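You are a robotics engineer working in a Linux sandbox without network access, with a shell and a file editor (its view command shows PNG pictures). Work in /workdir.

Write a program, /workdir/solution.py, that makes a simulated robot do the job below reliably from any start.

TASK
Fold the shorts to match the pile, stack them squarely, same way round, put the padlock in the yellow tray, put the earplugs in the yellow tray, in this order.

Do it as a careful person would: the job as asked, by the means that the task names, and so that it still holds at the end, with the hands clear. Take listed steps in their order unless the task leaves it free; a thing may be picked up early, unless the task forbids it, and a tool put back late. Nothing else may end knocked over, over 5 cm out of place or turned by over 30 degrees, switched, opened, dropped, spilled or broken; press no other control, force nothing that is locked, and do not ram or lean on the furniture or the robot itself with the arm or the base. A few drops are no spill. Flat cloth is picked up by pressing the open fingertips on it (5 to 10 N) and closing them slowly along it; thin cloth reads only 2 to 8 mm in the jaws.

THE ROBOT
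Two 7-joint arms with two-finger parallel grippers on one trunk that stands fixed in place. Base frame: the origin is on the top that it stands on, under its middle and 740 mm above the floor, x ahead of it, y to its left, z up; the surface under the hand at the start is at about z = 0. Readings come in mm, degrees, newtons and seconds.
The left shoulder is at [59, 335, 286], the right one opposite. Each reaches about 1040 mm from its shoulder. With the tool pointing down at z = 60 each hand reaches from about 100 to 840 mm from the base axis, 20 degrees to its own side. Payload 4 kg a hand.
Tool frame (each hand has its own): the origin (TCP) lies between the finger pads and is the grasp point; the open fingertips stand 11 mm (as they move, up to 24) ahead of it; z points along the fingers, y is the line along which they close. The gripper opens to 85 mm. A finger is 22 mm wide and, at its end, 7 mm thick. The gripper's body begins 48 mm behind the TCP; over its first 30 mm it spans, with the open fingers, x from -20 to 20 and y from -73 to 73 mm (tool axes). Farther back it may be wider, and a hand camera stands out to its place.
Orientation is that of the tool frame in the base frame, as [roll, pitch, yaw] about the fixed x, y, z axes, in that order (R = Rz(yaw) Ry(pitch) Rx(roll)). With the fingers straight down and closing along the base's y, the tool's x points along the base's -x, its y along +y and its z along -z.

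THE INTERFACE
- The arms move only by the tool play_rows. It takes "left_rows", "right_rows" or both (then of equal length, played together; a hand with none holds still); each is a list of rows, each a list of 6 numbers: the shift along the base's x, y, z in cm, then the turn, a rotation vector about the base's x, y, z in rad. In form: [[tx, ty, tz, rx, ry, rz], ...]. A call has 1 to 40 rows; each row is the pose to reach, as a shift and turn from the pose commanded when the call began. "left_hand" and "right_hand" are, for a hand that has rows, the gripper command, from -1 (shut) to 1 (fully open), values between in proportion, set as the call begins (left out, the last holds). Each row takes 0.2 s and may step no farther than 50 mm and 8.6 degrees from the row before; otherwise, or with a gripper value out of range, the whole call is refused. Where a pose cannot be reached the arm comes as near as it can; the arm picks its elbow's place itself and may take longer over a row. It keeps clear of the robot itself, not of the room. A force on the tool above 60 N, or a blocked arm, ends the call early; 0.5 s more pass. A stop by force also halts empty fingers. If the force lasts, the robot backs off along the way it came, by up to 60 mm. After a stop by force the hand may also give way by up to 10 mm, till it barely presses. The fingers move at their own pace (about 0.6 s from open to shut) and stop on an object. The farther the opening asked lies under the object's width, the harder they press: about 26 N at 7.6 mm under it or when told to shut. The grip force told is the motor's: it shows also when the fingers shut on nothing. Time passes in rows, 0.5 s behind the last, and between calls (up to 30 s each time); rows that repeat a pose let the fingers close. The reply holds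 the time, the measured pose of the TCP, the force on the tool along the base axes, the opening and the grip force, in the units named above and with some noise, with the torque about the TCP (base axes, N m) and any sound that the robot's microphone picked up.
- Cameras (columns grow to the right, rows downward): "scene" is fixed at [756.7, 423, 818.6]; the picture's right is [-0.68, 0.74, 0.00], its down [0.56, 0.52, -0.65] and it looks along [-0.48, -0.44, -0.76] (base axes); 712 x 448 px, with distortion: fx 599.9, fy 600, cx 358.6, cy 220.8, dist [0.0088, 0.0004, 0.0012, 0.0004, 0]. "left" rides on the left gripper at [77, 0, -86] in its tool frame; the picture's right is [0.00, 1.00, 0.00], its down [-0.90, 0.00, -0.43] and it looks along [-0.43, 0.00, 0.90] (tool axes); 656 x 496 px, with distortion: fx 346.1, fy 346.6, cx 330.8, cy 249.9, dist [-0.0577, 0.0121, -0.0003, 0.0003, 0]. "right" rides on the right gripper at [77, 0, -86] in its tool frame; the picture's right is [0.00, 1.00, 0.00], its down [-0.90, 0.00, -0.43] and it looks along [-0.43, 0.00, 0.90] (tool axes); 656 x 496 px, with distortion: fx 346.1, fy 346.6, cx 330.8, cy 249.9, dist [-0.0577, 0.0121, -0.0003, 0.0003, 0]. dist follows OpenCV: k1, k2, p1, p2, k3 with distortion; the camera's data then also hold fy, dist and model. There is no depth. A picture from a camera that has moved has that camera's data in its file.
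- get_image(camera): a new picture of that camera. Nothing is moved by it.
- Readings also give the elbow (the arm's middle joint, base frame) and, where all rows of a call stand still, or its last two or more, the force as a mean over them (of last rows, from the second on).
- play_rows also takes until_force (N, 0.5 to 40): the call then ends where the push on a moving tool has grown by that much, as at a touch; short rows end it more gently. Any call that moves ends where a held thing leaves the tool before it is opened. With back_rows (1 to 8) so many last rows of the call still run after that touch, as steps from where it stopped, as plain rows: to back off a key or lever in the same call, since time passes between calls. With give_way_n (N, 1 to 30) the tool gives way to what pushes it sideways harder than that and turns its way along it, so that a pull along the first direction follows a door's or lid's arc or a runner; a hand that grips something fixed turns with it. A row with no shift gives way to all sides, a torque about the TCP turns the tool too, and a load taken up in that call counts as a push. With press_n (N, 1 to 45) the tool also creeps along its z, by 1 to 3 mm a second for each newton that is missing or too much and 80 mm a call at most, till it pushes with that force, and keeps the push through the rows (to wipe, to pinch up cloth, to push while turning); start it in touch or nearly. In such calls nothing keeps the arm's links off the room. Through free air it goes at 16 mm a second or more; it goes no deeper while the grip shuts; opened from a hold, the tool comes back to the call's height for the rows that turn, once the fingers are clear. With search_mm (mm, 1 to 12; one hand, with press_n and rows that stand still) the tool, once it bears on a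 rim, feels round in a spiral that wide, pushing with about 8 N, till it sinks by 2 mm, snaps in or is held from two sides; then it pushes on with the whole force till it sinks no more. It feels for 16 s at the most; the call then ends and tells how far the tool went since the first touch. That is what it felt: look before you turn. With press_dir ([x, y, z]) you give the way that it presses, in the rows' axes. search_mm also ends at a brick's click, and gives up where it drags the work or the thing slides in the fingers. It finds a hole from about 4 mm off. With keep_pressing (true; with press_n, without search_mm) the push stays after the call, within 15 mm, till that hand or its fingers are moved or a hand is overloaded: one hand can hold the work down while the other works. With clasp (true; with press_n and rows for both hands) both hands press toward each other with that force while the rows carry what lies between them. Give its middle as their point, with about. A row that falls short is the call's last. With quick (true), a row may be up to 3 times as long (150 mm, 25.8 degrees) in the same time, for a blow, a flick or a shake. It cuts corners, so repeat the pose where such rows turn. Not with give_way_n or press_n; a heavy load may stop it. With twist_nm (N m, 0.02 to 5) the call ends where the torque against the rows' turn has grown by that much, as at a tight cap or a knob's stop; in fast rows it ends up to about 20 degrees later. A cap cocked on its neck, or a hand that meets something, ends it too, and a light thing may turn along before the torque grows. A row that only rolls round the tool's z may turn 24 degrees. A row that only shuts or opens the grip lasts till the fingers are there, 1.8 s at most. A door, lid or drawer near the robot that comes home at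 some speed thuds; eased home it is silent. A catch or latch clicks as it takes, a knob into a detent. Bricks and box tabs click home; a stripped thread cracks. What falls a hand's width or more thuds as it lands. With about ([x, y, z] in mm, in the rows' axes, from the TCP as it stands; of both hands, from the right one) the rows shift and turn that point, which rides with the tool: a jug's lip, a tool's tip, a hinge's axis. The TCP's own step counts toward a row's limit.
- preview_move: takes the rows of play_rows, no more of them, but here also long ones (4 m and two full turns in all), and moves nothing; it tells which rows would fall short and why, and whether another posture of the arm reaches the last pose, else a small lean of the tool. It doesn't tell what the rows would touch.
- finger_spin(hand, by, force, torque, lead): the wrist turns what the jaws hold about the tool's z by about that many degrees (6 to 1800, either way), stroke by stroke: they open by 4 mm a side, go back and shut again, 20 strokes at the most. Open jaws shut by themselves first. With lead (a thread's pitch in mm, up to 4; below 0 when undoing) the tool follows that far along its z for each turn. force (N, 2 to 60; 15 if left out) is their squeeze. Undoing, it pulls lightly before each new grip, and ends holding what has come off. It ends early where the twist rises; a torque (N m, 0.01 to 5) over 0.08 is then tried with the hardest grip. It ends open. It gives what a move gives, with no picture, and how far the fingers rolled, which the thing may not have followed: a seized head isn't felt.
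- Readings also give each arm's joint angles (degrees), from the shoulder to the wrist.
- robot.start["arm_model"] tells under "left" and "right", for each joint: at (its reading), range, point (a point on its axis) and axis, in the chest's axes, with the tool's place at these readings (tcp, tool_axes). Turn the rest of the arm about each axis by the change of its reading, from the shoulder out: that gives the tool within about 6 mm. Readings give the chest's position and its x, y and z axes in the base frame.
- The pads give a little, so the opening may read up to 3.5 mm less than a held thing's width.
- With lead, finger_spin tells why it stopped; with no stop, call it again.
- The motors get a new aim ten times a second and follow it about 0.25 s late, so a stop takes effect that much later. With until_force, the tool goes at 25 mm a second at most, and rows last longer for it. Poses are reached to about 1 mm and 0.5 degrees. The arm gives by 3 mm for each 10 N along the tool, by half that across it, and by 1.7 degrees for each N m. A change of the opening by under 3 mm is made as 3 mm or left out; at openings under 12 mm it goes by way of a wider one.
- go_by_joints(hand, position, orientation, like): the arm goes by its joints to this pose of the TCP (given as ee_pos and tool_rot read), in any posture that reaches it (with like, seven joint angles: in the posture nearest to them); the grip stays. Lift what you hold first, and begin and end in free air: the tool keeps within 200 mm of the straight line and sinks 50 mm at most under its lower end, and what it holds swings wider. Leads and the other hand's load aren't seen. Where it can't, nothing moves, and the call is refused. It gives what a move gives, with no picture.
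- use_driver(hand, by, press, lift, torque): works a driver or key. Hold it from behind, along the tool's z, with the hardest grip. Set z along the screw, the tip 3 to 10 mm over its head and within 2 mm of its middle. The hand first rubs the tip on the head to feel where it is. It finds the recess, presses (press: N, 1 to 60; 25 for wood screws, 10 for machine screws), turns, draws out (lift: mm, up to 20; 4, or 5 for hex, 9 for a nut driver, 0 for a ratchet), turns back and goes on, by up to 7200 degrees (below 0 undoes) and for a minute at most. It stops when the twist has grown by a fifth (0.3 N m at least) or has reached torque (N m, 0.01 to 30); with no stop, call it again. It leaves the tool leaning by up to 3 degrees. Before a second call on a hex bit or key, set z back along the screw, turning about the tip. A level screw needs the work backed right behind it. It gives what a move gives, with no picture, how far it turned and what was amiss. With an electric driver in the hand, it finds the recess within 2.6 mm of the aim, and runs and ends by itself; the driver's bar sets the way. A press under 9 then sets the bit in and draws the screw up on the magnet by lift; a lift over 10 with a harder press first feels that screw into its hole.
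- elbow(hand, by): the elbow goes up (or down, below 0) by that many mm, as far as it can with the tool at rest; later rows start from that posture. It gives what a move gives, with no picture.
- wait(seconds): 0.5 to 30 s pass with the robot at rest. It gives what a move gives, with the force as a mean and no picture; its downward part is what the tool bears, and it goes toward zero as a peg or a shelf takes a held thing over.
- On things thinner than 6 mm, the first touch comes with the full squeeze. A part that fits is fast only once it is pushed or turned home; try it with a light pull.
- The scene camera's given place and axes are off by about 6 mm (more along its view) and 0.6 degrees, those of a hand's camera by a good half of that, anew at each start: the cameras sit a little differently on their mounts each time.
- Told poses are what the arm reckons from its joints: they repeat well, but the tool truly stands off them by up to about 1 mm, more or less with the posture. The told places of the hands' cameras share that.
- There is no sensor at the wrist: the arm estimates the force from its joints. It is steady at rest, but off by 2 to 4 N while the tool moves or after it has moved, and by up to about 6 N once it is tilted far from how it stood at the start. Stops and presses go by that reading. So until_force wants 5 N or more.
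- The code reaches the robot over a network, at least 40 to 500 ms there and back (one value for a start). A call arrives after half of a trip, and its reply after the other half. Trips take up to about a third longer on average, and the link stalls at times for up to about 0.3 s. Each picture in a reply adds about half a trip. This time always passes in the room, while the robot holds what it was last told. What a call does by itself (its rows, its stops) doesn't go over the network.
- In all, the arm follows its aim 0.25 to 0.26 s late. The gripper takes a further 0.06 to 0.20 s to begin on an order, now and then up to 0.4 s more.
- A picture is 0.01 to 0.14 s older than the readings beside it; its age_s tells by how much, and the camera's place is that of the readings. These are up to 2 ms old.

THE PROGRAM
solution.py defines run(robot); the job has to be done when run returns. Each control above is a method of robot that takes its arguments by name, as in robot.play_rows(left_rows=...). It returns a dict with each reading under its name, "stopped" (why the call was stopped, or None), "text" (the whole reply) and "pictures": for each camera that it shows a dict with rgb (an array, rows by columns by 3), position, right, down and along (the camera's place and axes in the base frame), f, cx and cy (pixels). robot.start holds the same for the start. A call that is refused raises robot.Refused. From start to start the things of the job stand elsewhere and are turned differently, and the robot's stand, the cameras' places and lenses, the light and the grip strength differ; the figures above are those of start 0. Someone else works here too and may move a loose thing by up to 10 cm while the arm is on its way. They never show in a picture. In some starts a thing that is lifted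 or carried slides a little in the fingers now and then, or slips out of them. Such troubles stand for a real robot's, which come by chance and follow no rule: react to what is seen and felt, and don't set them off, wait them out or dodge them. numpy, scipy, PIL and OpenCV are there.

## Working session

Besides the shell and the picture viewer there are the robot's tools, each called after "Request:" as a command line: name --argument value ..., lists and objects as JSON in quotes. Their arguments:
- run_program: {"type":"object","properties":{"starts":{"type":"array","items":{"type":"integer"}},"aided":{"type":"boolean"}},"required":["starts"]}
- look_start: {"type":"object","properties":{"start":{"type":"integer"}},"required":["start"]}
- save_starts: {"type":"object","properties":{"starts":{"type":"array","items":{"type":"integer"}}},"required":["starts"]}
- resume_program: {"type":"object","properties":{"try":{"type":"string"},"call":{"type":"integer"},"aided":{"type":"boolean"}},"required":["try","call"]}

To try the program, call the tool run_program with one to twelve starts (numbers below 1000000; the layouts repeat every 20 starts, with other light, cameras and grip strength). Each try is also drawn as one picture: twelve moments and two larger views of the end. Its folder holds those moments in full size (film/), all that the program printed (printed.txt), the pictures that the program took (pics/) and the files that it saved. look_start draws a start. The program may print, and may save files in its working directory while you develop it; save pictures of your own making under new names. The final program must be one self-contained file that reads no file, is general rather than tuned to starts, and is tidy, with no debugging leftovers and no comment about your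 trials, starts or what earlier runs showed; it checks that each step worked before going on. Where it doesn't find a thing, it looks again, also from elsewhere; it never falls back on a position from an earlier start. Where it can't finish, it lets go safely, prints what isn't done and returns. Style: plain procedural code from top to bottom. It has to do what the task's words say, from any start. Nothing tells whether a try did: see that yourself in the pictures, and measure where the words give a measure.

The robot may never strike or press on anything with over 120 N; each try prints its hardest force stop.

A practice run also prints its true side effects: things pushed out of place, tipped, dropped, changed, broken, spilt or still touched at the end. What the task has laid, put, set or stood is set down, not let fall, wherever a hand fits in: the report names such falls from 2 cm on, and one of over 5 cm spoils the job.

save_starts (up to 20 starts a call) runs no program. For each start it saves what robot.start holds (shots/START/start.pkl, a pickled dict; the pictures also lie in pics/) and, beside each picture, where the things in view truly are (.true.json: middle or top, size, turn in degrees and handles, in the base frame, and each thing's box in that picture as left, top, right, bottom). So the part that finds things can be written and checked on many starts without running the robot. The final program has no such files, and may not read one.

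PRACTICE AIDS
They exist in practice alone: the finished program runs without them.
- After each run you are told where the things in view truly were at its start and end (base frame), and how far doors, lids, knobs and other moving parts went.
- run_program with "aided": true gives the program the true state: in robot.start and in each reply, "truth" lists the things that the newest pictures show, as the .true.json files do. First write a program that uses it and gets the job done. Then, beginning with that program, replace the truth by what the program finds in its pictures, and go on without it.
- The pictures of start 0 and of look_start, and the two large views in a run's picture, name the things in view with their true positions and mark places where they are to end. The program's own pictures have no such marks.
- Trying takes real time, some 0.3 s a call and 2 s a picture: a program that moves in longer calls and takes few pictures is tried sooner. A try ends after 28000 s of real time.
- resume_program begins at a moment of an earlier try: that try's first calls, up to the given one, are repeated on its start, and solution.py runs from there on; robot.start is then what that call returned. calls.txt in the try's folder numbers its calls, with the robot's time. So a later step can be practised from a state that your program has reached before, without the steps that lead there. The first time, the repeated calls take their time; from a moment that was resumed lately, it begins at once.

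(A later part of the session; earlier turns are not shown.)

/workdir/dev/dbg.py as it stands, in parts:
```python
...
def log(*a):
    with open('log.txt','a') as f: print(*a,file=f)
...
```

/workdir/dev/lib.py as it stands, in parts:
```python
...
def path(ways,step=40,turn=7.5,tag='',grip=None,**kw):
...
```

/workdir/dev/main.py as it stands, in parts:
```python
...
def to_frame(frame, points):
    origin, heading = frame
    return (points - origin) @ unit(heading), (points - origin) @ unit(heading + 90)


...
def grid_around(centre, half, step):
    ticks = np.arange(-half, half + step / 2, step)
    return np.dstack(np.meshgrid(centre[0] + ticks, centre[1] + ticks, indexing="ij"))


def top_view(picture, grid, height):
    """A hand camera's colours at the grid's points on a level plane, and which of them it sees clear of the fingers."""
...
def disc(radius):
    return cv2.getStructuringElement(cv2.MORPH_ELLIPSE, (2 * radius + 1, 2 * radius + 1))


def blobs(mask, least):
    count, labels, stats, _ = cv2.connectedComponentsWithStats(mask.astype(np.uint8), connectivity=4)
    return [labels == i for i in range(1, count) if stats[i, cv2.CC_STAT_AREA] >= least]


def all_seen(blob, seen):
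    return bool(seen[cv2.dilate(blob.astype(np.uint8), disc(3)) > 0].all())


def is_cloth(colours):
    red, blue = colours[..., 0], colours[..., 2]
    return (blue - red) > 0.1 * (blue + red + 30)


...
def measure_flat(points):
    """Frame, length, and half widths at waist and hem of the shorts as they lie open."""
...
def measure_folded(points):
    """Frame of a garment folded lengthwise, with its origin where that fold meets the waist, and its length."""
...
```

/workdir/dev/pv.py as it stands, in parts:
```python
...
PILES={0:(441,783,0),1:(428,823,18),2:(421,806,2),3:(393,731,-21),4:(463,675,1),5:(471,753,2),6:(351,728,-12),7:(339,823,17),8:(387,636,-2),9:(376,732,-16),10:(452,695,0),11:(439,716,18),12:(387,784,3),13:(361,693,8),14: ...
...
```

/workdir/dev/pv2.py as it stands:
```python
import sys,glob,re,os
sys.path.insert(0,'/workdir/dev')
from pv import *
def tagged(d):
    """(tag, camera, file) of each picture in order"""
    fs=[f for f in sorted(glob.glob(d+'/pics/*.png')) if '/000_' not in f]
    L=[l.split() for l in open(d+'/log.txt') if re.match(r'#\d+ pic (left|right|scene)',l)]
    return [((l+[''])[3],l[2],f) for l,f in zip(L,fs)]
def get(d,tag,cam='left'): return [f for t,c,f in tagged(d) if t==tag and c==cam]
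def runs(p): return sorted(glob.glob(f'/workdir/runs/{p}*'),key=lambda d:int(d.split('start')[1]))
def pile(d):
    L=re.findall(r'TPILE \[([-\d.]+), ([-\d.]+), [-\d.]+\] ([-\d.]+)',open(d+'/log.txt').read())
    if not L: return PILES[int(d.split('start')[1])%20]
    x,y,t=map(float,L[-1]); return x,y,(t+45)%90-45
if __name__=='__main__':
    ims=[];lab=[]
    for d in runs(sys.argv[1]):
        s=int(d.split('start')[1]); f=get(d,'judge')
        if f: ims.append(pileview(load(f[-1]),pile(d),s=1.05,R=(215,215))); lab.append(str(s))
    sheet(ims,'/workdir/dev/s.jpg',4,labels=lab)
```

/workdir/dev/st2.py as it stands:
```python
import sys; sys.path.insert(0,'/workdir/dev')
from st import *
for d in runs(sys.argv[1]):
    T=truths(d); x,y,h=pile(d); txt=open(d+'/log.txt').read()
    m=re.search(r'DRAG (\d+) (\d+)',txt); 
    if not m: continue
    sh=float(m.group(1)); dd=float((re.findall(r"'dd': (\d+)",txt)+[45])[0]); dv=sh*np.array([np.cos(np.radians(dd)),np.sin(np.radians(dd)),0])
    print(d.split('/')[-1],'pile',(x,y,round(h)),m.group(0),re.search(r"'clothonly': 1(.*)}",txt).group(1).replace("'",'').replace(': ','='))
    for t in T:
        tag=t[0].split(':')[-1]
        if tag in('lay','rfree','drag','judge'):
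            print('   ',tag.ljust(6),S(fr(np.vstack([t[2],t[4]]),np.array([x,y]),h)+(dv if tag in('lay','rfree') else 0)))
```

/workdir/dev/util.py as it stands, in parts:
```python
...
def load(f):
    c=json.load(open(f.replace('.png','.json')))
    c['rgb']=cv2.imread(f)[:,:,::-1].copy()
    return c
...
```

View /workdir/start0/pics/000_scene.png

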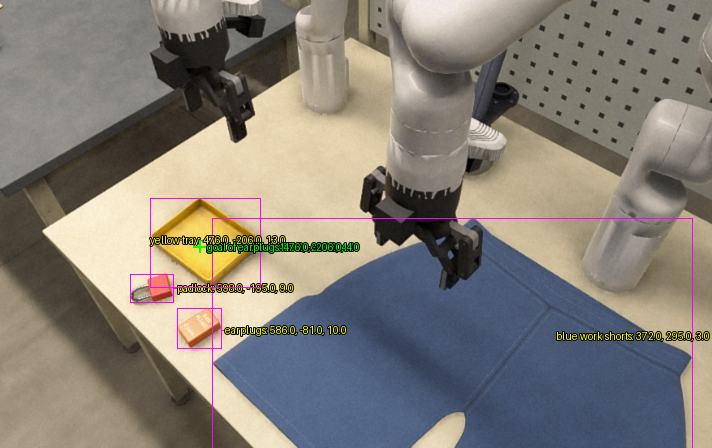

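View /workdir/dev/s.jpg

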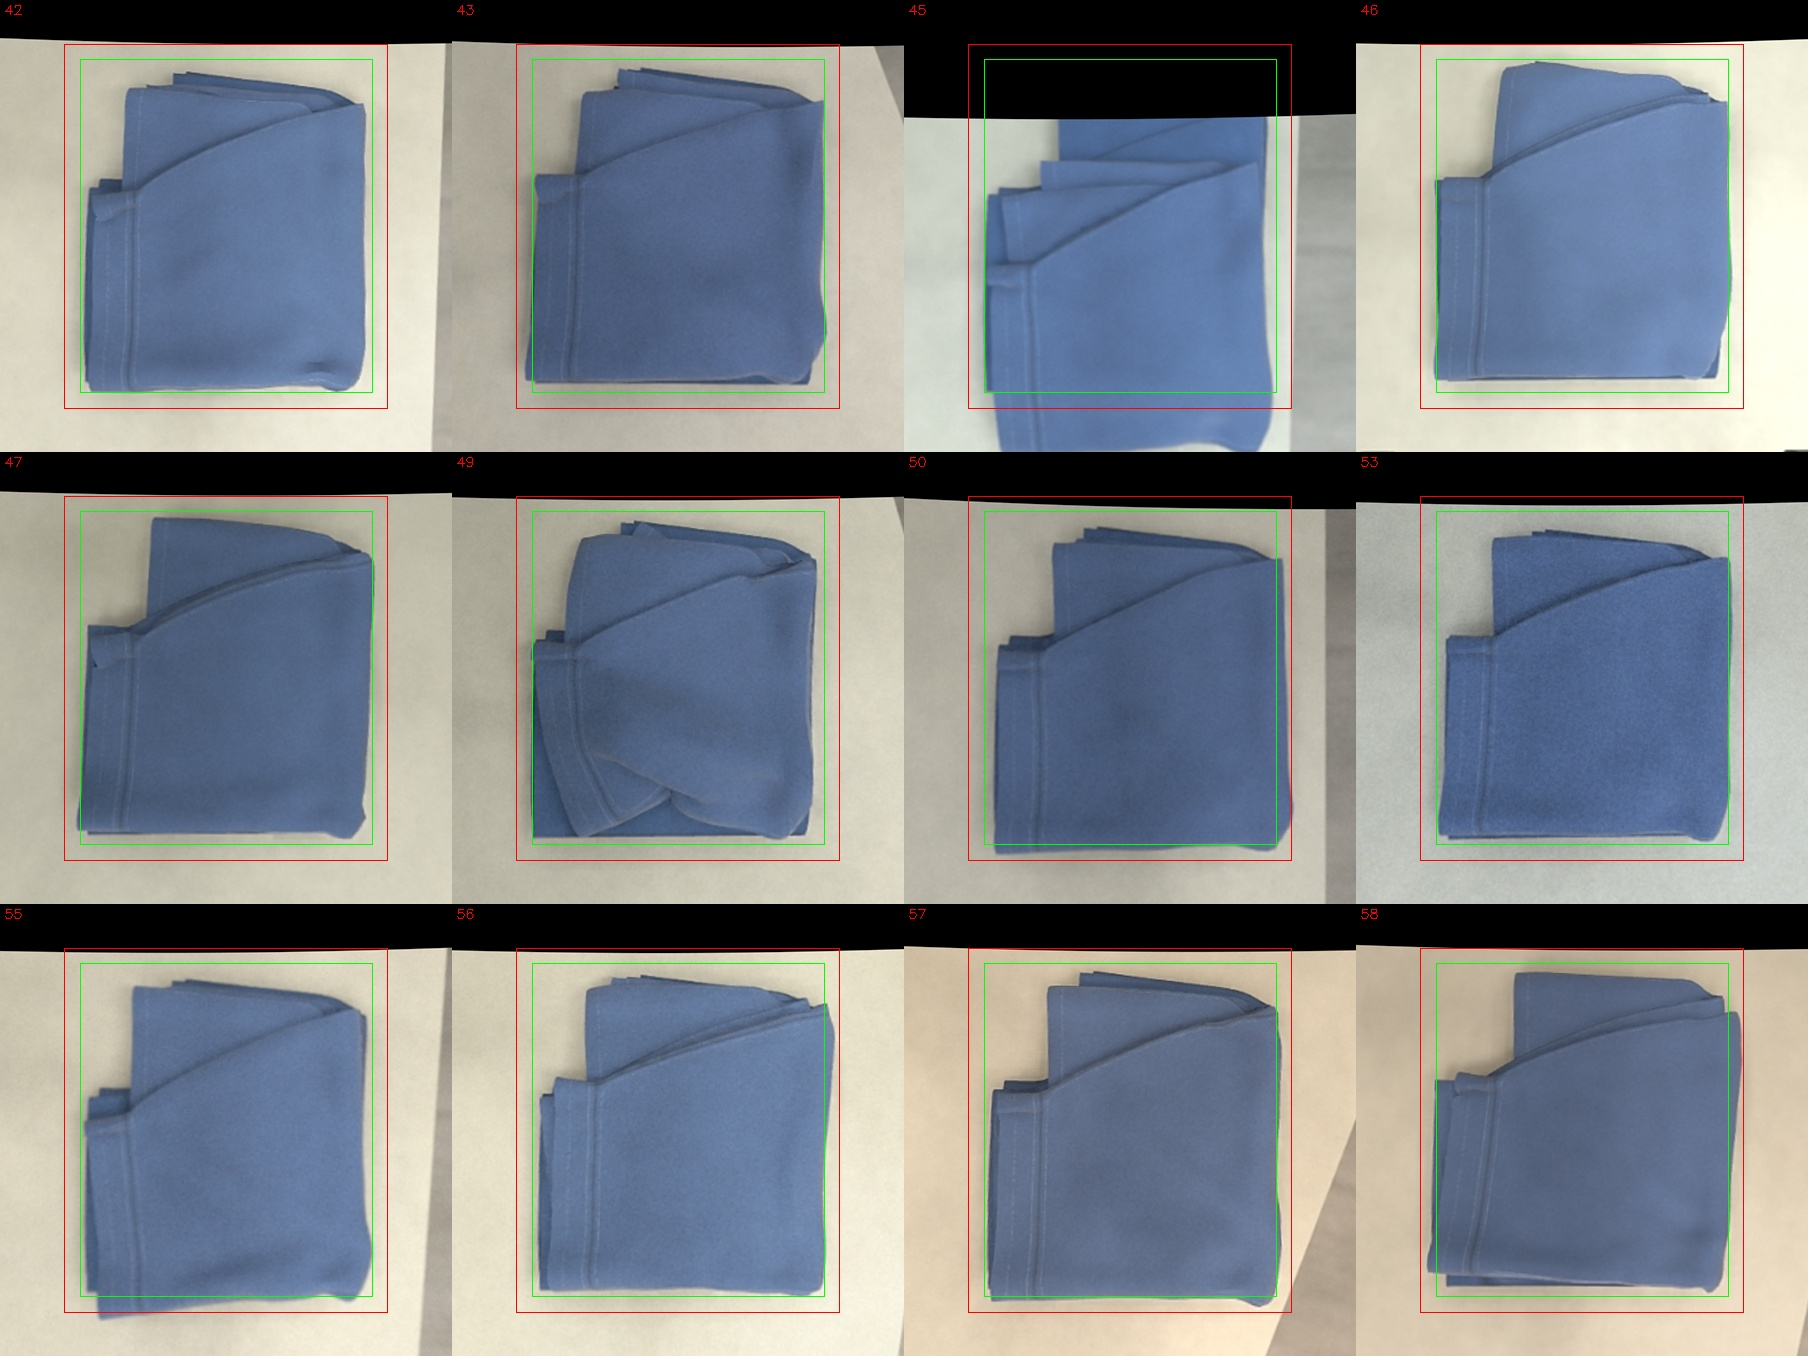

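```bash
cd /workdir; python3 dev/st2.py 019 | grep -E "start|judge" | cut -c1-200; cat runs/019_start42/log.txt | cut -c1-260 | grep -vE "pic|TRUTH" | head -60
```

```text
019_start42 pile (423.0, 807.0, 2) DRAG 135 238 
    judge  [[-73,133,33],[-87,131,41],[-118,24,34],[-121,19,55],[-125,-159,48]]
019_start43 pile (393.0, 731.0, -21) DRAG 0 260 , ro=30, rw=30, rz=22
    judge  [[-56,135,34],[-83,127,24],[-129,40,34],[-129,35,56],[-138,-146,50]]
019_start45 pile (471.0, 753.0, 2) DRAG 45 260 , pf=25
    judge  [[-78,59,34],[-114,30,34],[-117,-42,36],[-126,-47,55],[-119,-222,10]]
019_start46 pile (352.0, 729.0, -12) DRAG 5 242 
    judge  [[-49,143,33],[-74,154,21],[-144,40,36],[-133,32,52],[-139,-152,45]]
019_start47 pile (340.0, 825.0, 17) DRAG 155 215 , pf=25
    judge  [[-40,132,33],[-66,153,28],[-132,49,36],[-124,25,56],[-138,-146,46]]
019_start49 pile (377.0, 732.0, -16) DRAG 5 256 , pf=25
    judge  [[-36,134,34],[-87,137,17],[-118,26,35],[-130,24,51],[-84,-152,41]]
019_start50 pile (453.0, 696.0, 0) DRAG 35 260 , ro=30, rw=30, rz=22
    judge  [[-58,127,33],[-76,131,38],[-126,30,36],[-126,20,52],[-128,-163,45]]
019_start53 pile (362.0, 694.0, 8) DRAG 20 260 , lo=30, lw=40, lz=12, pf=25
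    judge  [[-60,130,33],[-85,140,35],[-133,41,36],[-125,34,58],[-136,-149,47]]
019_start55 pile (432.0, 794.0, 4) DRAG 130 260 , ro=30, rw=30, rz=22
    judge  [[-71,136,31],[-84,137,44],[-131,8,34],[-129,3,56],[-117,-176,49]]
019_start56 pile (392.0, 809.0, 8) DRAG 140 237 , lo=30, lw=40, lz=12, pf=25
    judge  [[-64,132,33],[-87,137,27],[-132,31,35],[-115,39,51],[-117,-151,49]]
019_start57 pile (437.0, 728.0, 21) DRAG 115 260 
    judge  [[-64,117,33],[-75,134,33],[-128,29,35],[-119,22,57],[-127,-160,49]]
019_start58 pile (384.0, 834.0, 12) DRAG 170 228 , lo=30, lw=40, lz=12, pf=25
    judge  [[-51,123,33],[-66,151,29],[-144,47,36],[-120,46,50],[-145,-134,55]]
VAR 2 {'peek': 'over lay rfree drag', 'clothonly': 1}
   TOBJ padlock [536.0, -213.0, 9.0] -64.0 0
   TOBJ earplugs [570.0, -129.0, 10.0] 12.0 0
   TOBJ yellow tray [380.0, -95.0, 13.0] 90.0 0
#1 t6.1 fold_lengthwise l [446.0,280.1,324.7] [-180,16,0] F[0.9,-0.3,1.1] o85.2 g0.0 j[2,-1,-7,103,2,63,-10] e[50,336,706] | r [403.1,-240.2,290.6] [-180,0,0] F[0.6,0.1,-1.3] o85.2 g0.1 j[8,7,-7,98,1,75,-15] e[112,-328,703]
#2 t7.0 survey l [446.0,280.2,323.2] [180,16,0] F[0.7,0.0,0.7] o85.2 g0.1 j[2,-1,-7,102,3,63,-10] e[53,336,707]
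#4 t8.7 survey l [395.3,279.9,356.7] [-180,-10,0] F[0.5,-0.4,-1.0] o85.2 g0.1 j[2,11,-6,82,0,97,-8] e[141,332,699]
FLAT [130.  300.2] -0.2 479 {'waist': 192, 'hem': 314} 245512
#6 t12.6 pinch_right_edge l [589.0,12.1,101.2] [180,0,6] F[-0.3,-0.9,-0.7] o66.5 g0.1 j[31,54,-5,55,10,75,-37] e[353,157,532] | r [149.8,133.3,101.0] [180,0,6] F[1.3,-0.6,-0.3] o66.5 g0.1 j[66,32,-18,103,14,42,-91] e[157,-132,643]
EDGE left [589.7 -16.7]
EDGE right [150.2 102.1]
#9 t15.3 pinch l [588.6,12.1,4.7] [180,0,6] F[0.0,-1.0,0.7] o66.5 g0.0 j[32,60,-5,60,10,63,-38] e[374,142,494] | r [150.3,127.5,5.5] [180,0,6] F[0.3,0.4,0.7] o66.0 g0.0 j[69,41,-13,108,17,26,-94] e[165,-73,602]
#10 t17.1 pinch l [589.2,10.0,-3.3] [180,0,6] F[-1.7,-0.6,6.4] o67.7 g2.4 j[32,61,-5,60,10,62,-38] e[376,143,490] | r [150.4,127.4,-2.5] [180,0,6] F[2.4,0.1,7.3] o67.7 g2.5 j[69,42,-13,108,17,25,-94] e[164,-67,596]
#11 t20.0 pinch l [590.2,12.4,3.7] [180,0,6] F[-2.0,-0.2,8.8] o8.3 g16.8 j[32,60,-4,61,10,62,-39] e[373,142,495] | r [151.1,130.7,3.3] [180,0,7] F[1.9,0.0,8.2] o8.3 g20.9 j[69,42,-12,109,17,25,-94] e[162,-71,601]
#12 t28.6 swing_over l [576.8,560.2,79.6] [180,0,-24] F[-1.3,-0.9,0.2] o4.4 g20.7 j[-40,57,-11,59,-11,78,36] e[327,557,517] | r [141.4,453.9,13.2] [180,-20,19] F[2.6,-3.0,6.3] o8.3 g20.8 j[68,77,-28,32,2,61,-72] e[219,46,386]
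#13 t30.0 swing_over l [578.0,589.1,13.2] [179,0,-25] F[-0.8,-2.0,0.8] o4.4 g20.8 j[-42,65,-10,54,-10,77,40] e[342,587,463] | r [141.4,455.9,13.3] [180,-20,19] F[2.2,-2.7,4.0] o8.3 g20.8 j[68,77,-28,31,2,61,-73] e[218,46,384]
#14 t32.2 swing_over l [578.2,589.0,13.6] [179,0,-25] F[-0.6,-2.0,0.9] o23.6 g0.0 j[-42,65,-10,54,-10,77,40] e[342,587,463] | r [141.4,456.7,15.3] [-180,-20,19] F[-0.1,0.9,4.3] o24.5 g0.1 j[68,77,-27,30,2,62,-73] e[218,48,383]
#15 t34.2 swing_over l [587.9,609.2,73.7] [180,0,-25] F[-0.5,-0.7,1.4] o23.6 g0.1 j[-42,64,-10,45,-11,87,38] e[338,585,472] | r [151.4,474.0,68.1] [180,-19,19] F[0.2,-1.2,-0.5] o24.5 g0.1 j[72,79,-26,13,2,75,-74] e[196,60,365]
#16 t37.6 fold_lengthwise l [451.1,498.8,259.9] [-135,0,0] F[-0.5,-0.8,1.0] o85.2 g0.1 j[-20,17,5,90,-2,72,-20] e[176,379,687] | r [329.0,149.7,150.4] [-135,0,10] F[0.7,-0.8,0.5] o85.2 g0.0 j[38,38,-32,86,18,53,-28] e[262,-177,622]
#17 t40.8 survey l [403.3,854.2,324.1] [-90,0,16] F[-0.1,1.5,0.6] o85.2 g0.1 j[-42,35,22,55,-4,79,-31] e[237,495,631]
   TPILE [421.0, 806.0, 24.0] 92.0
#19 t43.5 survey l [382.0,775.8,354.9] [-90,0,-10] F[-0.7,0.8,1.3] o85.2 g0.0 j[-57,46,2,26,-7,117,-35] e[217,585,581]
PILE [288.2 652.4] 1.1 267.3 73452
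#21 t46.2 survey l [399.9,494.4,324.5] [-90,0,16] F[0.2,0.1,-0.5] o85.2 g0.0 j[-19,6,-8,96,17,76,-82] e[95,349,705]
#23 t48.0 survey l [400.6,445.7,355.9] [-90,0,-10] F[-1.7,0.0,0.0] o85.2 g0.1 j[-30,9,-3,84,-8,91,-63] e[117,369,700]
HALF [129.3 301.8] 2.3 477.2 0.496 217 299.0
#25 t51.2 fold_onto_pile r [391.5,349.8,99.6] [-88,3,11] F[-0.5,-0.1,0.1] o85.2 g0.2 j[56,68,-34,31,32,75,20] e[285,-12,444] | l [383.0,529.3,100.5] [-88,0,0] F[-1.1,-1.5,0.6] o85.2 g0.2 j[-33,24,-1,114,0,41,-61] e[202,429,669]
#26 t52.8 pinch r [390.2,350.4,3.3] [-88,3,9] F[0.1,-0.9,-1.2] o85.2 g0.1 j[56,76,-35,32,35,69,18] e[293,3,394] | l [383.6,529.7,3.7] [-88,0,0] F[0.1,-0.2,1.5] o85.2 g0.1 j[-32,37,0,119,0,24,-60] e[270,469,623]
#27 t54.6 pinch l [383.9,529.3,-8.0] [-88,0,0] F[-0.6,-1.5,7.4] o85.7 g0.1 j[-32,38,0,119,0,22,-60] e[279,474,615] | r [389.2,351.4,-6.2] [-88,3,9] F[-1.6,-1.7,8.9] o86.0 g0.9 j[56,76,-35,32,35,68,18] e[294,3,389]
#28 t58.1 pinch l [383.4,529.4,6.1] [-88,0,0] F[-1.9,0.1,10.0] o11.2 g21.0 j[-32,36,0,119,0,25,-60] e[270,465,624] | r [389.8,354.0,6.8] [-88,3,9] F[-1.7,2.0,10.6] o7.7 g19.5 j[56,76,-35,31,34,69,18] e[292,3,394]
DRAG 135 238
#29 t61.7 carry l [303.6,523.1,283.7] [-88,0,0] F[0.9,-2.7,-1.1] o9.5 g18.4 j[-35,1,4,105,0,73,-54] e[65,339,705] | r [311.8,343.5,278.3] [-88,3,15] F[-1.1,1.5,-3.0] o6.8 g18.3 j[59,53,-38,33,30,84,13] e[238,-47,543]
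#30 t64.7 carry l [187.0,768.4,288.7] [-89,0,0] F[-0.1,-4.3,-0.4] o9.5 g18.3 j[-63,21,17,80,-6,80,-11] e[123,468,678] | r [188.9,599.8,286.7] [-89,0,53] F[0.4,4.2,-2.2] o6.8 g18.3 j[71,63,-37,30,31,39,3] e[189,21,477]
#31 t66.0 fold_onto_pile l [187.2,768.3,288.6] [-89,0,0] F[-0.1,-4.1,0.0] o9.5 g18.1 j[-63,21,17,80,-6,80,-11] e[124,467,678] | r [188.5,599.7,286.4] [-89,0,53] F[0.5,3.5,-2.5] o6.8 g18.1 j[71,63,-37,31,31,39,3] e[189,21,478]
#33 t71.5 carry l [425.2,771.9,47.7] [-89,0,0] F[-3.0,-5.1,6.4] o10.0 g19.7 j[-43,49,14,77,-12,55,-32] e[289,552,559] | r [426.1,606.4,49.0] [-89,16,66] F[0.7,6.0,0.8] o7.1 g19.1 j[57,90,-40,29,42,0,16] e[294,20,287]
   TPILE [422.0, 806.0, 24.0] 92.0
#35 t74.2 fold_onto_pile r [423.9,607.8,49.1] [-89,15,66] F[-0.2,1.2,1.3] o44.0 g0.1 j[57,90,-41,28,42,1,17] e[292,20,285]
#36 t76.3 fold_onto_pile r [446.4,572.7,116.7] [-89,16,67] F[2.2,-0.8,-0.7] o44.0 g0.1 j[53,78,-30,44,36,-5,12] e[311,-4,374]
#37 t80.1 fold_onto_pile r [449.9,201.1,250.9] [-135,0,10] F[1.0,0.1,0.0] o85.2 g0.1 j[42,47,-26,45,14,82,-14] e[293,-129,573]
   TPILE [422.0, 807.0, 24.0] 92.0
#39 t83.4 fold_onto_pile l [517.3,870.1,47.2] [-89,0,0] F[-2.6,-4.3,5.3] o10.0 g20.0 j[-47,71,14,27,-14,83,-38] e[328,625,421]
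   TPILE [423.0, 807.0, 24.0] 92.0
#41 t85.9 fold_onto_pile l [516.2,869.8,47.8] [-88,-1,0] F[0.1,-0.3,0.3] o29.9 g0.1 j[-47,71,15,27,-14,84,-38] e[328,625,419]
#42 t88.0 fold_onto_pile l [554.8,871.6,112.3] [-89,5,5] F[-0.3,0.2,0.0] o29.9 g0.0 j[-45,65,14,28,-14,81,-39] e[327,604,460]
#43 t90.2 judge l [419.7,722.6,398.2] [-89,0,12] F[0.9,-0.1,-1.8] o85.2 g0.1 j[-31,24,20,56,-1,91,-42] e[207,426,667]
JUDGE [-73,133,33] [-87,131,41] [-118,24,34] [-121,19,55] [-125,-159,48] [13,-28,43] top 70.0 corners [-87,131] [-125,-159] [113,-159] [132,112]
#45 t93.7 side r [589.0,343.4,131.4] [-89,-1,40] F[1.2,1.1,-0.5] o85.2 g0.0 j[32,74,-44,28,13,56,50] e[404,-120,407]
#47 t97.9 pats l [536.4,872.3,43.9] [-179,2,1] F[0.3,-0.8,1.1] o70.4 g0.1 j[-49,71,-1,27,0,80,48] e[317,633,421]
#48 t99.8 pats l [537.2,871.9,33.0] [-179,2,1] F[0.1,-1.3,9.0] o71.6 g2.3 j[-49,72,-1,27,0,79,48] e[317,636,416]
#49 t101.2 pats l [535.2,872.8,97.9] [-178,3,3] F[0.5,-0.8,-0.1] o70.4 g0.0 j[-49,66,0,29,1,81,47] e[309,623,456] stopped in row 3 (left hand): the held thing left the tool; the commanded pose is now the measured one
```

```bash
cd /workdir; cp dev/main.py dev/main_019.py; cat > dev/tg.py <<'EOF'
import sys,glob,re,numpy as np,cv2
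sys.path.insert(0,'/workdir/dev')
from util import load
from pv2 import runs,tagged,pile
from pv import PILES
src=open('/workdir/dev/main.py').read()
exec(src)
def garments2(pictures, centre, height, R=15, C=45):
    grid = grid_around(centre, 560, 2)
    views = [top_view(picture, grid, height) for picture in pictures]
    cloth = np.any([is_cloth(colours) & seen for colours, seen in views], axis=0) & (grid[..., 0] > 0)
    seen = np.any([seen for _, seen in views], axis=0)
    cloth = cv2.morphologyEx(cloth.astype(np.uint8), cv2.MORPH_CLOSE, disc(1)) > 0
    depth = cv2.distanceTransform((cloth | ~seen).astype(np.uint8), cv2.DIST_L2, 5)
    cores = blobs(cloth & (depth > R), 30)
    distances = [cv2.distanceTransform((~core).astype(np.uint8), cv2.DIST_L2, 5) for core in cores]
    found = []
    for distance in distances:
        blob = max(blobs(cloth & (distance < C) & (distance <= np.min(distances, axis=0)), 1), key=np.sum)
        found.append((grid[blob], all_seen(blob, seen)))
    return found
def P(f):
    c=load(f)
    for k in('position','right','down','along'): c[k]=np.array(c[k])
    return c
for pre in sys.argv[1:]:
  for d in runs(pre):
    L=open(d+'/log.txt').read().split('\n'); fs=[f for f in sorted(glob.glob(d+'/pics/*.png')) if '/000_' not in f]
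    k=0; out=[]
    for l in L:
        if re.match(r'#\d+ pic',l): k+=1
        for tag,h in(('FLAT',5),('PILE',25),('HALF',8)):
            if l.startswith(tag):
                pics=[P(f) for f in fs[k-2:k]]; c=np.mean([p['position'][:2] for p in pics],axis=0)
                s=tag
                for g in (garments,garments2):
                    f=g(pics,c,h); pts,wh=max(f,key=lambda x:len(x[0]))
                    if tag=='FLAT': fr,ln,hf=measure_flat(pts); s+=f' [{len(f)} {ln:.0f} {hf["hem"]:.0f} {int(wh)}]'
                    else:
                        fr,ln=measure_folded(pts); a,b=to_frame(fr,pts); s+=f' [{len(f)} {len(pts)*4//1000}k {ln:.0f} w{b.max():.0f},{b.min():.0f} {int(wh)}]'
                out.append(s)
    print(d.split('/')[-1][4:],*out)
EOF
python3 dev/tg.py 019 018
```

```text
start42 FLAT [1 373 304 0] [3 373 304 0] PILE [2 70k 405 w198,-2 0] [2 70k 405 w198,-2 0] HALF [2 106k 477 w239,-2 0] [3 106k 477 w239,-2 0]
start43 FLAT [1 375 309 0] [2 375 309 0] PILE [2 68k 395 w206,-0 0] [2 70k 395 w206,-0 0] HALF [2 108k 485 w240,-1 0] [2 108k 485 w240,-1 0]
start45 FLAT [1 348 306 0] [2 348 306 0] PILE [2 69k 274 w267,-10 0] [2 69k 274 w267,-5 0] HALF [2 114k 494 w248,-1 0] [3 114k 494 w248,-1 0]
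start46 FLAT [1 370 303 0] [3 370 303 0] PILE [2 68k 379 w206,-0 0] [2 69k 379 w206,-0 0] HALF [2 105k 470 w247,-2 0] [3 105k 470 w247,-2 0]
start47 FLAT [1 342 302 0] [3 342 302 0] PILE [2 70k 409 w200,-0 0] [2 70k 409 w200,-0 0] HALF [2 108k 475 w249,-1 0] [2 108k 475 w249,-1 0]
start49 FLAT [1 347 307 0] [2 347 307 0] PILE [2 66k 382 w206,-0 0] [2 69k 382 w206,-0 0] HALF [2 112k 493 w246,-1 0] [2 112k 493 w246,-1 0]
start50 FLAT [1 379 310 0] [3 379 310 0] PILE [2 69k 275 w270,-3 0] [2 69k 275 w270,-3 0] HALF [2 111k 489 w249,-2 0] [2 111k 489 w249,-2 0]
start53 FLAT [1 342 301 0] [3 342 301 0] PILE [2 69k 383 w204,-0 0] [2 70k 383 w204,-0 0] HALF [2 109k 480 w250,-2 0] [2 109k 480 w250,-2 0]
start55 FLAT [1 340 303 0] [3 340 303 0] PILE [2 68k 409 w188,-4 0] [2 68k 409 w188,-4 0] HALF [2 107k 481 w240,-3 0] [3 107k 481 w240,-3 0]
start56 FLAT [1 377 308 0] [3 377 308 0] PILE [2 68k 405 w196,-2 0] [2 68k 405 w196,-2 0] HALF [2 111k 485 w254,-1 0] [3 111k 485 w254,-1 0]
start57 FLAT [1 341 307 0] [2 341 307 0] PILE [2 65k 380 w200,-2 0] [2 67k 380 w200,-2 0] HALF [2 110k 488 w246,-1 0] [3 110k 488 w246,-1 0]
start58 FLAT [1 341 301 0] [2 341 301 0] PILE [2 73k 451 w204,-0 0] [2 73k 451 w204,-0 0] HALF [2 108k 472 w250,0 0] [3 108k 472 w250,0 0]
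start40 FLAT [1 372 307 0] [3 372 307 0] PILE [2 73k 413 w212,-0 0] [1 138k 413 w458,-0 0] HALF [1 117k 477 w315,-1 0] [1 117k 477 w315,-1 0]
start41 FLAT [1 371 305 0] [3 371 305 0] PILE [2 72k 420 w202,-0 0] [2 72k 420 w202,-0 0] HALF [1 118k 476 w311,-1 0] [1 118k 476 w311,-1 0]
start43 FLAT [1 374 309 0] [2 374 309 0] PILE [2 69k 395 w203,-2 0] [2 70k 395 w196,-2 0] HALF [1 119k 482 w306,-0 0] [1 119k 482 w306,-0 0]
start44 FLAT [1 374 306 0] [2 374 306 0] PILE [2 65k 377 w196,-2 0] [2 67k 380 w190,-6 0] HALF [1 117k 474 w308,-0 0] [1 117k 474 w308,-0 0]
start47 FLAT [1 342 302 0] [3 342 302 0] PILE [2 71k 431 w198,-0 0] [2 71k 431 w198,-0 0] HALF [1 119k 474 w312,0 0] [1 119k 474 w312,0 0]
start48 FLAT [1 379 309 0] [2 379 309 0] PILE [2 68k 399 w193,-4 0] [2 69k 399 w192,-4 0] HALF [1 122k 480 w318,-2 0] [1 122k 480 w318,-2 0]
start49 FLAT [1 347 306 0] [2 347 306 0] PILE [2 66k 385 w196,-0 0] [2 68k 385 w196,-0 0] HALF [1 119k 485 w304,-2 0] [1 119k 485 w304,-2 0]
start51 FLAT [1 377 307 0] [3 377 307 0] PILE [2 68k 386 w206,-1 0] [2 69k 386 w206,-1 0] HALF [1 121k 474 w322,-1 0] [1 121k 474 w322,-1 0]
start52 FLAT [1 341 301 0] [3 341 301 0] PILE [2 71k 407 w204,-0 0] [2 71k 407 w204,-0 0] HALF [1 115k 474 w304,-2 0] [1 115k 474 w304,-2 0]
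start54 FLAT [1 344 304 0] [3 344 304 0] PILE [2 75k 460 w206,-2 0] [2 75k 460 w206,-2 0] HALF [1 120k 479 w316,0 0] [1 120k 479 w316,0 0]
start58 FLAT [1 338 301 0] [2 338 301 0] PILE [2 72k 410 w199,-6 0] [2 72k 410 w199,-6 0] HALF [1 120k 473 w320,0 0] [1 120k 473 w320,0 0]
start59 FLAT [1 372 303 0] [3 372 303 0] PILE [2 69k 409 w200,-0 0] [2 69k 409 w200,-0 0] HALF [1 118k 471 w318,-2 0] [1 118k 471 w318,-2 0]
```

```bash
cd /workdir; ls shots | tr '\n' ' '; ls shots/100 shots/100/pics; python3 - <<'EOF'
import json
print(json.dumps(json.load(open('/workdir/shots/100/pics/000_scene.true.json')))[:1800])
EOF
```

```text
0 1 10 100 101 102 103 104 105 106 107 108 109 11 110 111 112 113 114 115 116 117 118 119 12 120 121 122 123 124 125 126 127 128 129 13 130 131 132 133 134 135 136 137 138 139 14 15 16 17 18 19 2 3 4 5 6 7 8 9 shots/100:
pics
start.pkl

shots/100/pics:
000_left.json
000_left.png
000_left.true.json
000_right.json
000_right.png
000_right.true.json
000_scene.json
000_scene.png
000_scene.true.json
{"time_s": 0.0, "things": [{"name": "blue work shorts", "centre": [372.0, 295.0, 3.0], "corners": [[130.0, 493.0, 7.0], [131.0, 100.0, 11.0], [610.0, -22.0, 7.0], [610.0, 612.0, 7.0]], "top_z": 19.0, "own_corners": [[610.0, -22.0, 7.0], [610.0, 612.0, 7.0], [130.0, 493.0, 7.0], [131.0, 100.0, 11.0]], "lies_open": 1.0, "neck": [130.0, 295.0, 2.0], "box": [185, 225, 695, 449]}, {"name": "padlock", "centre": [598.0, -195.0, 9.0], "size": [38.0, 65.0, 17.0], "yaw": -116.0, "tilt": 0, "foot_top_z": [0.0, 17.0], "box": [117, 251, 160, 276]}, {"name": "issue tray", "top": [476.0, -206.0, 4.0], "size": [109.0, 144.0], "yaw": 4.0}, {"name": "earplugs", "centre": [586.0, -82.0, 10.0], "size": [36.0, 55.0, 20.0], "yaw": 82.0, "tilt": 0, "foot_top_z": [0.0, 20.0], "box":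 [156, 282, 201, 318]}, {"name": "yellow tray", "centre": [476.0, -206.0, 13.0], "size": [115.0, 150.0, 25.0], "yaw": 4.0, "tilt": 0, "foot_top_z": [0.0, 25.0], "box": [148, 191, 252, 268]}]}
```

```bash
cd /workdir; sed -i "s/re.match(r'#\\\\d+ pic',l)/re.match(r'#\\\\d+ pic (left|right|scene)',l)/" dev/tg.py; grep -n "re.match" dev/tg.py; python3 dev/tg.py 019 018
```

```text
31:        if re.match(r'#\d+ pic (left|right|scene)',l): k+=1
start42 FLAT [1 479 314 1] [2 479 314 1] PILE [2 73k 268 w308,-1 1] [2 73k 268 w308,-1 1] HALF [1 121k 477 w299,-2 1] [2 121k 477 w299,-2 1]
start43 FLAT [1 485 321 1] [2 485 321 1] PILE [1 75k 275 w310,-1 1] [2 75k 275 w310,-1 1] HALF [1 124k 486 w304,-1 1] [2 124k 486 w304,-1 1]
start45 FLAT [1 488 320 1] [2 488 320 1] PILE [1 85k 274 w376,-1 1] [2 76k 276 w312,-7 1] HALF [2 129k 496 w309,-1 1] [2 129k 496 w309,-1 1]
start46 FLAT [1 479 314 1] [2 479 314 1] PILE [1 73k 268 w308,-1 1] [2 73k 268 w308,-1 1] HALF [1 121k 470 w314,-2 1] [2 121k 470 w314,-2 1]
start47 FLAT [1 478 316 1] [2 478 316 1] PILE [2 73k 270 w307,-1 1] [2 73k 270 w307,-1 1] HALF [1 121k 474 w316,0 1] [2 121k 474 w316,0 1]
start49 FLAT [1 483 322 1] [3 483 322 1] PILE [1 75k 275 w311,-1 1] [2 75k 275 w311,-1 1] HALF [1 125k 493 w300,-1 1] [2 125k 493 w300,-1 1]
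start50 FLAT [1 486 320 1] [2 486 320 1] PILE [1 76k 275 w310,-2 1] [2 76k 275 w310,-2 1] HALF [2 125k 489 w302,-2 1] [2 125k 489 w302,-2 1]
start53 FLAT [1 479 313 1] [2 479 313 1] PILE [1 74k 269 w310,-1 1] [2 74k 269 w310,-1 1] HALF [2 123k 481 w304,-1 1] [2 123k 481 w304,-1 1]
start55 FLAT [1 480 316 1] [2 480 316 1] PILE [2 74k 271 w310,-2 1] [2 74k 271 w310,-2 1] HALF [2 123k 481 w299,-2 1] [2 123k 481 w299,-2 1]
start56 FLAT [1 482 319 1] [2 482 319 1] PILE [2 74k 273 w310,-1 1] [2 74k 273 w310,-1 1] HALF [1 125k 485 w318,-1 1] [2 125k 485 w318,-1 1]
start57 FLAT [1 486 322 1] [2 486 322 1] PILE [1 75k 275 w309,-1 1] [2 75k 275 w309,-1 1] HALF [1 124k 489 w304,-2 1] [2 124k 489 w304,-2 1]
start58 FLAT [1 478 315 1] [2 478 315 1] PILE [2 72k 268 w306,-1 1] [2 72k 268 w306,-1 1] HALF [1 122k 472 w316,0 1] [2 122k 472 w316,0 1]
start40 FLAT [1 482 318 1] [2 482 318 1] PILE [2 74k 273 w311,-3 1] [1 108k 273 w430,-0 0] HALF [2 123k 478 w312,-0 1] [2 123k 478 w312,-0 1]
start41 FLAT [1 480 316 1] [2 480 316 1] PILE [2 73k 271 w308,-1 1] [2 73k 271 w308,-1 1] HALF [1 124k 476 w321,-1 1] [2 124k 476 w321,-1 1]
start43 FLAT [1 485 321 1] [2 485 321 1] PILE [1 75k 274 w310,-1 1] [2 75k 274 w310,-1 1] HALF [1 125k 482 w312,-0 1] [2 125k 482 w312,-0 1]
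start44 FLAT [1 479 318 1] [1 479 318 1] PILE [1 73k 270 w306,-1 1] [2 73k 270 w306,-1 1] HALF [1 122k 476 w316,-0 1] [2 122k 476 w316,-0 1]
start47 FLAT [1 478 315 1] [2 478 315 1] PILE [2 73k 270 w307,-1 1] [2 73k 270 w307,-1 1] HALF [1 125k 474 w320,-0 1] [2 125k 474 w320,-0 1]
start48 FLAT [1 487 318 1] [3 487 318 1] PILE [1 75k 273 w310,-2 1] [2 75k 273 w310,-2 1] HALF [1 128k 481 w327,-1 1] [2 128k 481 w327,-1 1]
start49 FLAT [1 485 321 1] [3 485 321 1] PILE [1 75k 275 w311,-1 1] [2 75k 275 w311,-1 1] HALF [1 126k 487 w312,-2 1] [2 126k 487 w312,-2 1]
start51 FLAT [1 481 316 1] [2 481 316 1] PILE [1 74k 272 w311,-1 1] [2 74k 272 w311,-1 1] HALF [1 126k 475 w327,-1 1] [2 126k 475 w327,-1 1]
start52 FLAT [1 480 316 1] [2 480 316 1] PILE [2 74k 269 w310,-2 1] [2 74k 269 w310,-2 1] HALF [2 120k 473 w312,-2 1] [2 120k 473 w312,-2 1]
start54 FLAT [1 483 318 1] [2 483 318 1] PILE [2 75k 272 w312,-1 1] [2 75k 272 w312,-1 1] HALF [2 127k 480 w318,0 1] [2 127k 480 w318,0 1]
start58 FLAT [1 478 315 1] [2 478 315 1] PILE [2 73k 270 w306,-1 1] [2 73k 270 w306,-1 1] HALF [1 126k 474 w316,-1 1] [2 126k 474 w316,-1 1]
start59 FLAT [1 477 313 1] [2 477 313 1] PILE [1 73k 268 w308,-1 1] [2 73k 268 w308,-1 1] HALF [2 124k 471 w324,-2 1] [2 124k 471 w324,-2 1]
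```

```bash
cd /workdir; python3 - <<'EOF'
s=open('dev/tg.py').read()
a=s.index('    cores = blobs(cloth & (depth > R), 30)'); b=s.index('    return found')
s=s[:a]+'''    cores, distances = np.zeros_like(cloth), []
    for radius in (40, 28, 20, 12):
        for core in blobs(cloth & (depth > radius), 30):
            if not (core & cores).any():
                cores |= core
                distances.append(cv2.distanceTransform((~core).astype(np.uint8), cv2.DIST_L2, 5) - radius)
    found = []
    for distance in distances:
        blob = max(blobs(cloth & (distance < 30) & (distance <= np.min(distances, axis=0)), 1), key=np.sum)
        found.append((grid[blob], all_seen(blob, seen)))
'''+s[b:]
s=s.replace("for g in (garments,garments2):","for g in (garments2,):")
open('dev/tg.py','w').write(s)
EOF
python3 dev/tg.py 019 018 014 013 | cut -c1-130
python3 - <<'EOF'
import json,glob,numpy as np,cv2
def rect(t):
    c=np.array(t['centre'][:2]);h=np.radians(t['yaw']);U=np.array([np.cos(h),np.sin(h)]);V=np.array([-U[1],U[0]]);a,b=t['size'][0]/2,t['size'][1]/2
    return np.array([c+i*a*U+j*b*V for i,j in((1,1),(1,-1),(-1,-1),(-1,1))],'f4'),c,U,V
for s in range(20):
    T={}
    for f in glob.glob(f'/workdir/shots/{s}/pics/*.true.json')+glob.glob(f'/workdir/shots/{s+100}/pics/*.true.json'):
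        for t in json.load(open(f))['things']: T[t['name']]=t
    out=[]
    for n in('padlock','earplugs'):
        if n not in T: continue
        r,c,U,V=rect(T[n]); w=T[n]['size'][0]/2
        for m in('padlock','earplugs','yellow tray'):
            if m==n or m not in T: continue
            R=rect(T[m])[0]
            pts=[c+i*U*(w+d)+j*V for i in(1,-1) for d in(9,16) for j in(-25,0,25)]
            out.append(f"{n[0]}-{m[0]} {min(-cv2.pointPolygonTest(R,tuple(map(float,p)),True) for p in pts):.0f}")
    print(s,*out,end=' || ')
EOF
```

```text
start42 FLAT [3 479 314 1] PILE [2 73k 268 w308,-1 1] HALF [2 121k 477 w299,-2 1]
start43 FLAT [3 485 321 1] PILE [2 75k 275 w310,-1 1] HALF [2 124k 486 w304,-1 1]
start45 FLAT [2 488 320 1] PILE [2 76k 276 w312,-16 1] HALF [2 129k 496 w309,-1 1]
start46 FLAT [3 479 314 1] PILE [2 73k 268 w308,-1 1] HALF [2 121k 470 w314,-2 1]
start47 FLAT [2 478 316 1] PILE [2 73k 270 w307,-1 1] HALF [2 121k 474 w316,0 1]
start49 FLAT [3 483 322 1] PILE [2 75k 275 w311,-1 1] HALF [2 125k 493 w300,-1 1]
start50 FLAT [2 486 320 1] PILE [2 76k 275 w310,-2 1] HALF [2 125k 489 w302,-2 1]
start53 FLAT [3 479 313 1] PILE [2 74k 269 w310,-1 1] HALF [2 123k 481 w304,-1 1]
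start55 FLAT [2 480 316 1] PILE [2 74k 271 w310,-2 1] HALF [2 123k 481 w299,-2 1]
start56 FLAT [2 482 319 1] PILE [2 74k 273 w310,-1 1] HALF [2 125k 485 w318,-1 1]
start57 FLAT [2 486 322 1] PILE [2 75k 275 w309,-1 1] HALF [2 124k 489 w304,-2 1]
start58 FLAT [2 478 315 1] PILE [2 72k 268 w306,-1 1] HALF [2 122k 472 w316,0 1]
start40 FLAT [2 482 318 1] PILE [2 75k 273 w311,-3 1] HALF [2 123k 478 w312,-0 1]
start41 FLAT [2 480 316 1] PILE [2 73k 271 w308,-1 1] HALF [2 124k 476 w321,-1 1]
start43 FLAT [3 485 321 1] PILE [2 75k 274 w310,-1 1] HALF [2 125k 482 w312,-0 1]
start44 FLAT [1 479 318 1] PILE [2 73k 270 w306,-1 1] HALF [2 122k 476 w316,-0 1]
start47 FLAT [3 478 315 1] PILE [2 73k 270 w307,-1 1] HALF [2 125k 474 w320,-0 1]
start48 FLAT [3 487 318 1] PILE [2 75k 273 w310,-2 1] HALF [2 128k 481 w327,-1 1]
start49 FLAT [3 485 321 1] PILE [2 75k 275 w311,-1 1] HALF [2 126k 487 w312,-2 1]
start51 FLAT [2 481 316 1] PILE [2 74k 272 w311,-1 1] HALF [2 126k 475 w327,-1 1]
start52 FLAT [2 480 316 1] PILE [2 74k 269 w310,-2 1] HALF [2 120k 473 w312,-2 1]
start54 FLAT [2 483 318 1] PILE [2 75k 272 w312,-1 1] HALF [2 127k 480 w318,0 1]
start58 FLAT [2 478 315 1] PILE [3 73k 270 w306,-1 1] HALF [2 126k 474 w316,-1 1]
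start59 FLAT [3 477 313 1] PILE [2 73k 268 w308,-1 1] HALF [2 124k 471 w324,-2 1]
start40 FLAT [2 484 319 1] PILE [2 75k 273 w310,-1 1] HALF [2 121k 480 w302,-2 1]
start41 FLAT [2 480 316 1] PILE [2 73k 271 w308,-1 1] HALF [2 120k 476 w312,-1 1]
start43 FLAT [3 485 321 1] PILE [2 75k 274 w310,-0 1] HALF [2 123k 482 w306,-0 1]
start44 FLAT [1 479 317 1] PILE [2 73k 271 w306,-1 1] HALF [2 121k 482 w291,-3 1]
start47 FLAT [3 477 316 1] PILE [2 73k 270 w308,-1 1] HALF [2 119k 472 w304,-2 1]
start48 FLAT [3 486 319 1] PILE [2 75k 274 w310,-3 1] HALF [2 124k 486 w302,-1 1]
start49 FLAT [3 485 321 1] PILE [2 75k 275 w311,-1 1] HALF [2 124k 488 w303,-1 1]
start51 FLAT [2 481 316 1] PILE [2 74k 272 w311,-1 1] HALF [2 123k 481 w300,-3 1]
start52 FLAT [2 480 317 1] PILE [2 74k 269 w309,-2 1] HALF [2 120k 476 w300,-2 1]
start54 FLAT [2 482 319 1] PILE [2 75k 272 w312,-1 1] HALF [2 123k 479 w310,-0 1]
start58 FLAT [3 476 315 1] PILE [2 72k 268 w306,-1 1] HALF [2 124k 474 w318,-0 1]
start59 FLAT [2 479 313 1] PILE [2 73k 268 w307,-1 1] HALF [2 120k 472 w312,-0 1]
start20 FLAT [2 476 310 1]
start21 FLAT [2 479 313 1] PILE [2 73k 269 w308,-1 1] HALF [2 122k 474 w317,-1 1]
start23 FLAT [2 484 318 1] PILE [2 74k 273 w309,-1 1] HALF [2 126k 480 w324,-2 1]
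start24 FLAT [2 478 312 1] FLAT [2 475 311 1]
start27 FLAT [3 483 315 1] FLAT [2 479 310 1] PILE [2 74k 272 w309,-1 1] HALF [2 122k 476 w310,-4 1]
start28 FLAT [3 479 316 1] PILE [3 73k 269 w305,-2 1] HALF [2 124k 477 w317,-1 1]
start29 FLAT [3 478 314 1] PILE [2 72k 268 w307,-1 1] HALF [2 122k 473 w314,-3 1]
start31 FLAT [2 478 312 1] PILE [2 73k 268 w308,-1 1] HALF [2 121k 468 w319,-3 1]
start32 FLAT [2 485 317 1] PILE [1 75k 271 w313,-2 1] HALF [2 121k 483 w298,-2 1]
start34 FLAT [2 484 321 1] PILE [2 76k 275 w314,-2 1] HALF [2 125k 482 w319,-2 1]
start37 FLAT [2 486 321 1] PILE [2 75k 275 w310,-1 1] HALF [2 128k 484 w328,-2 1]
start38 FLAT [2 485 320 1] PILE [2 75k 274 w310,-1 1] HALF [2 122k 482 w296,-3 1]
0 p-e 51 p-y 26 e-p 48 e-y 32 || 1 p-e 44 p-y 22 e-p 45 e-y 72 || 2 p-e 19 p-y 59 e-p 24 e-y 77 || 3 p-e 7 p-y 54 e-p 8 e-y 59 || 4 p-e 36 p-y 32 e-p 29 e-y 109 || 5 p-e 44 p-y 112 e-p 20 e-y 5 || 6 p-e 29 p-y 36 e-p 10 e-y 122 || 7 p-e 54 p-y 100 e-p 46 e-y 97 || 8 p-e 33 p-y 114 e-p 44 e-y 26 || 9 p-e 40 p-y 102 e-p 57 e-y 18 || 10 p-e 22 p-y 84 e-p 22 e-y 3 || 11 p-e 11 p-y 72 e-p 17 e-y 65 || 12 p-e 140 p-y 64 e-p 141 e-y 73 || 13 p-e 34 p-y 27 e-p 43 e-y 79 || 14 p-e 86 p-y 17 e-p 82 e-y 105 || 15 p-e 68 p-y 28 e-p 73 e-y 60 || 16 p-e 32 p-y 49 e-p 33 e-y 106 || 17 p-e 15 p-y 30 e-p 29 e-y 113 || 18 p-e 134 p-y 59 e-p 148 e-y 74 || 19 p-e 36 p-y 40 e-p 37 e-y 22 || 
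```

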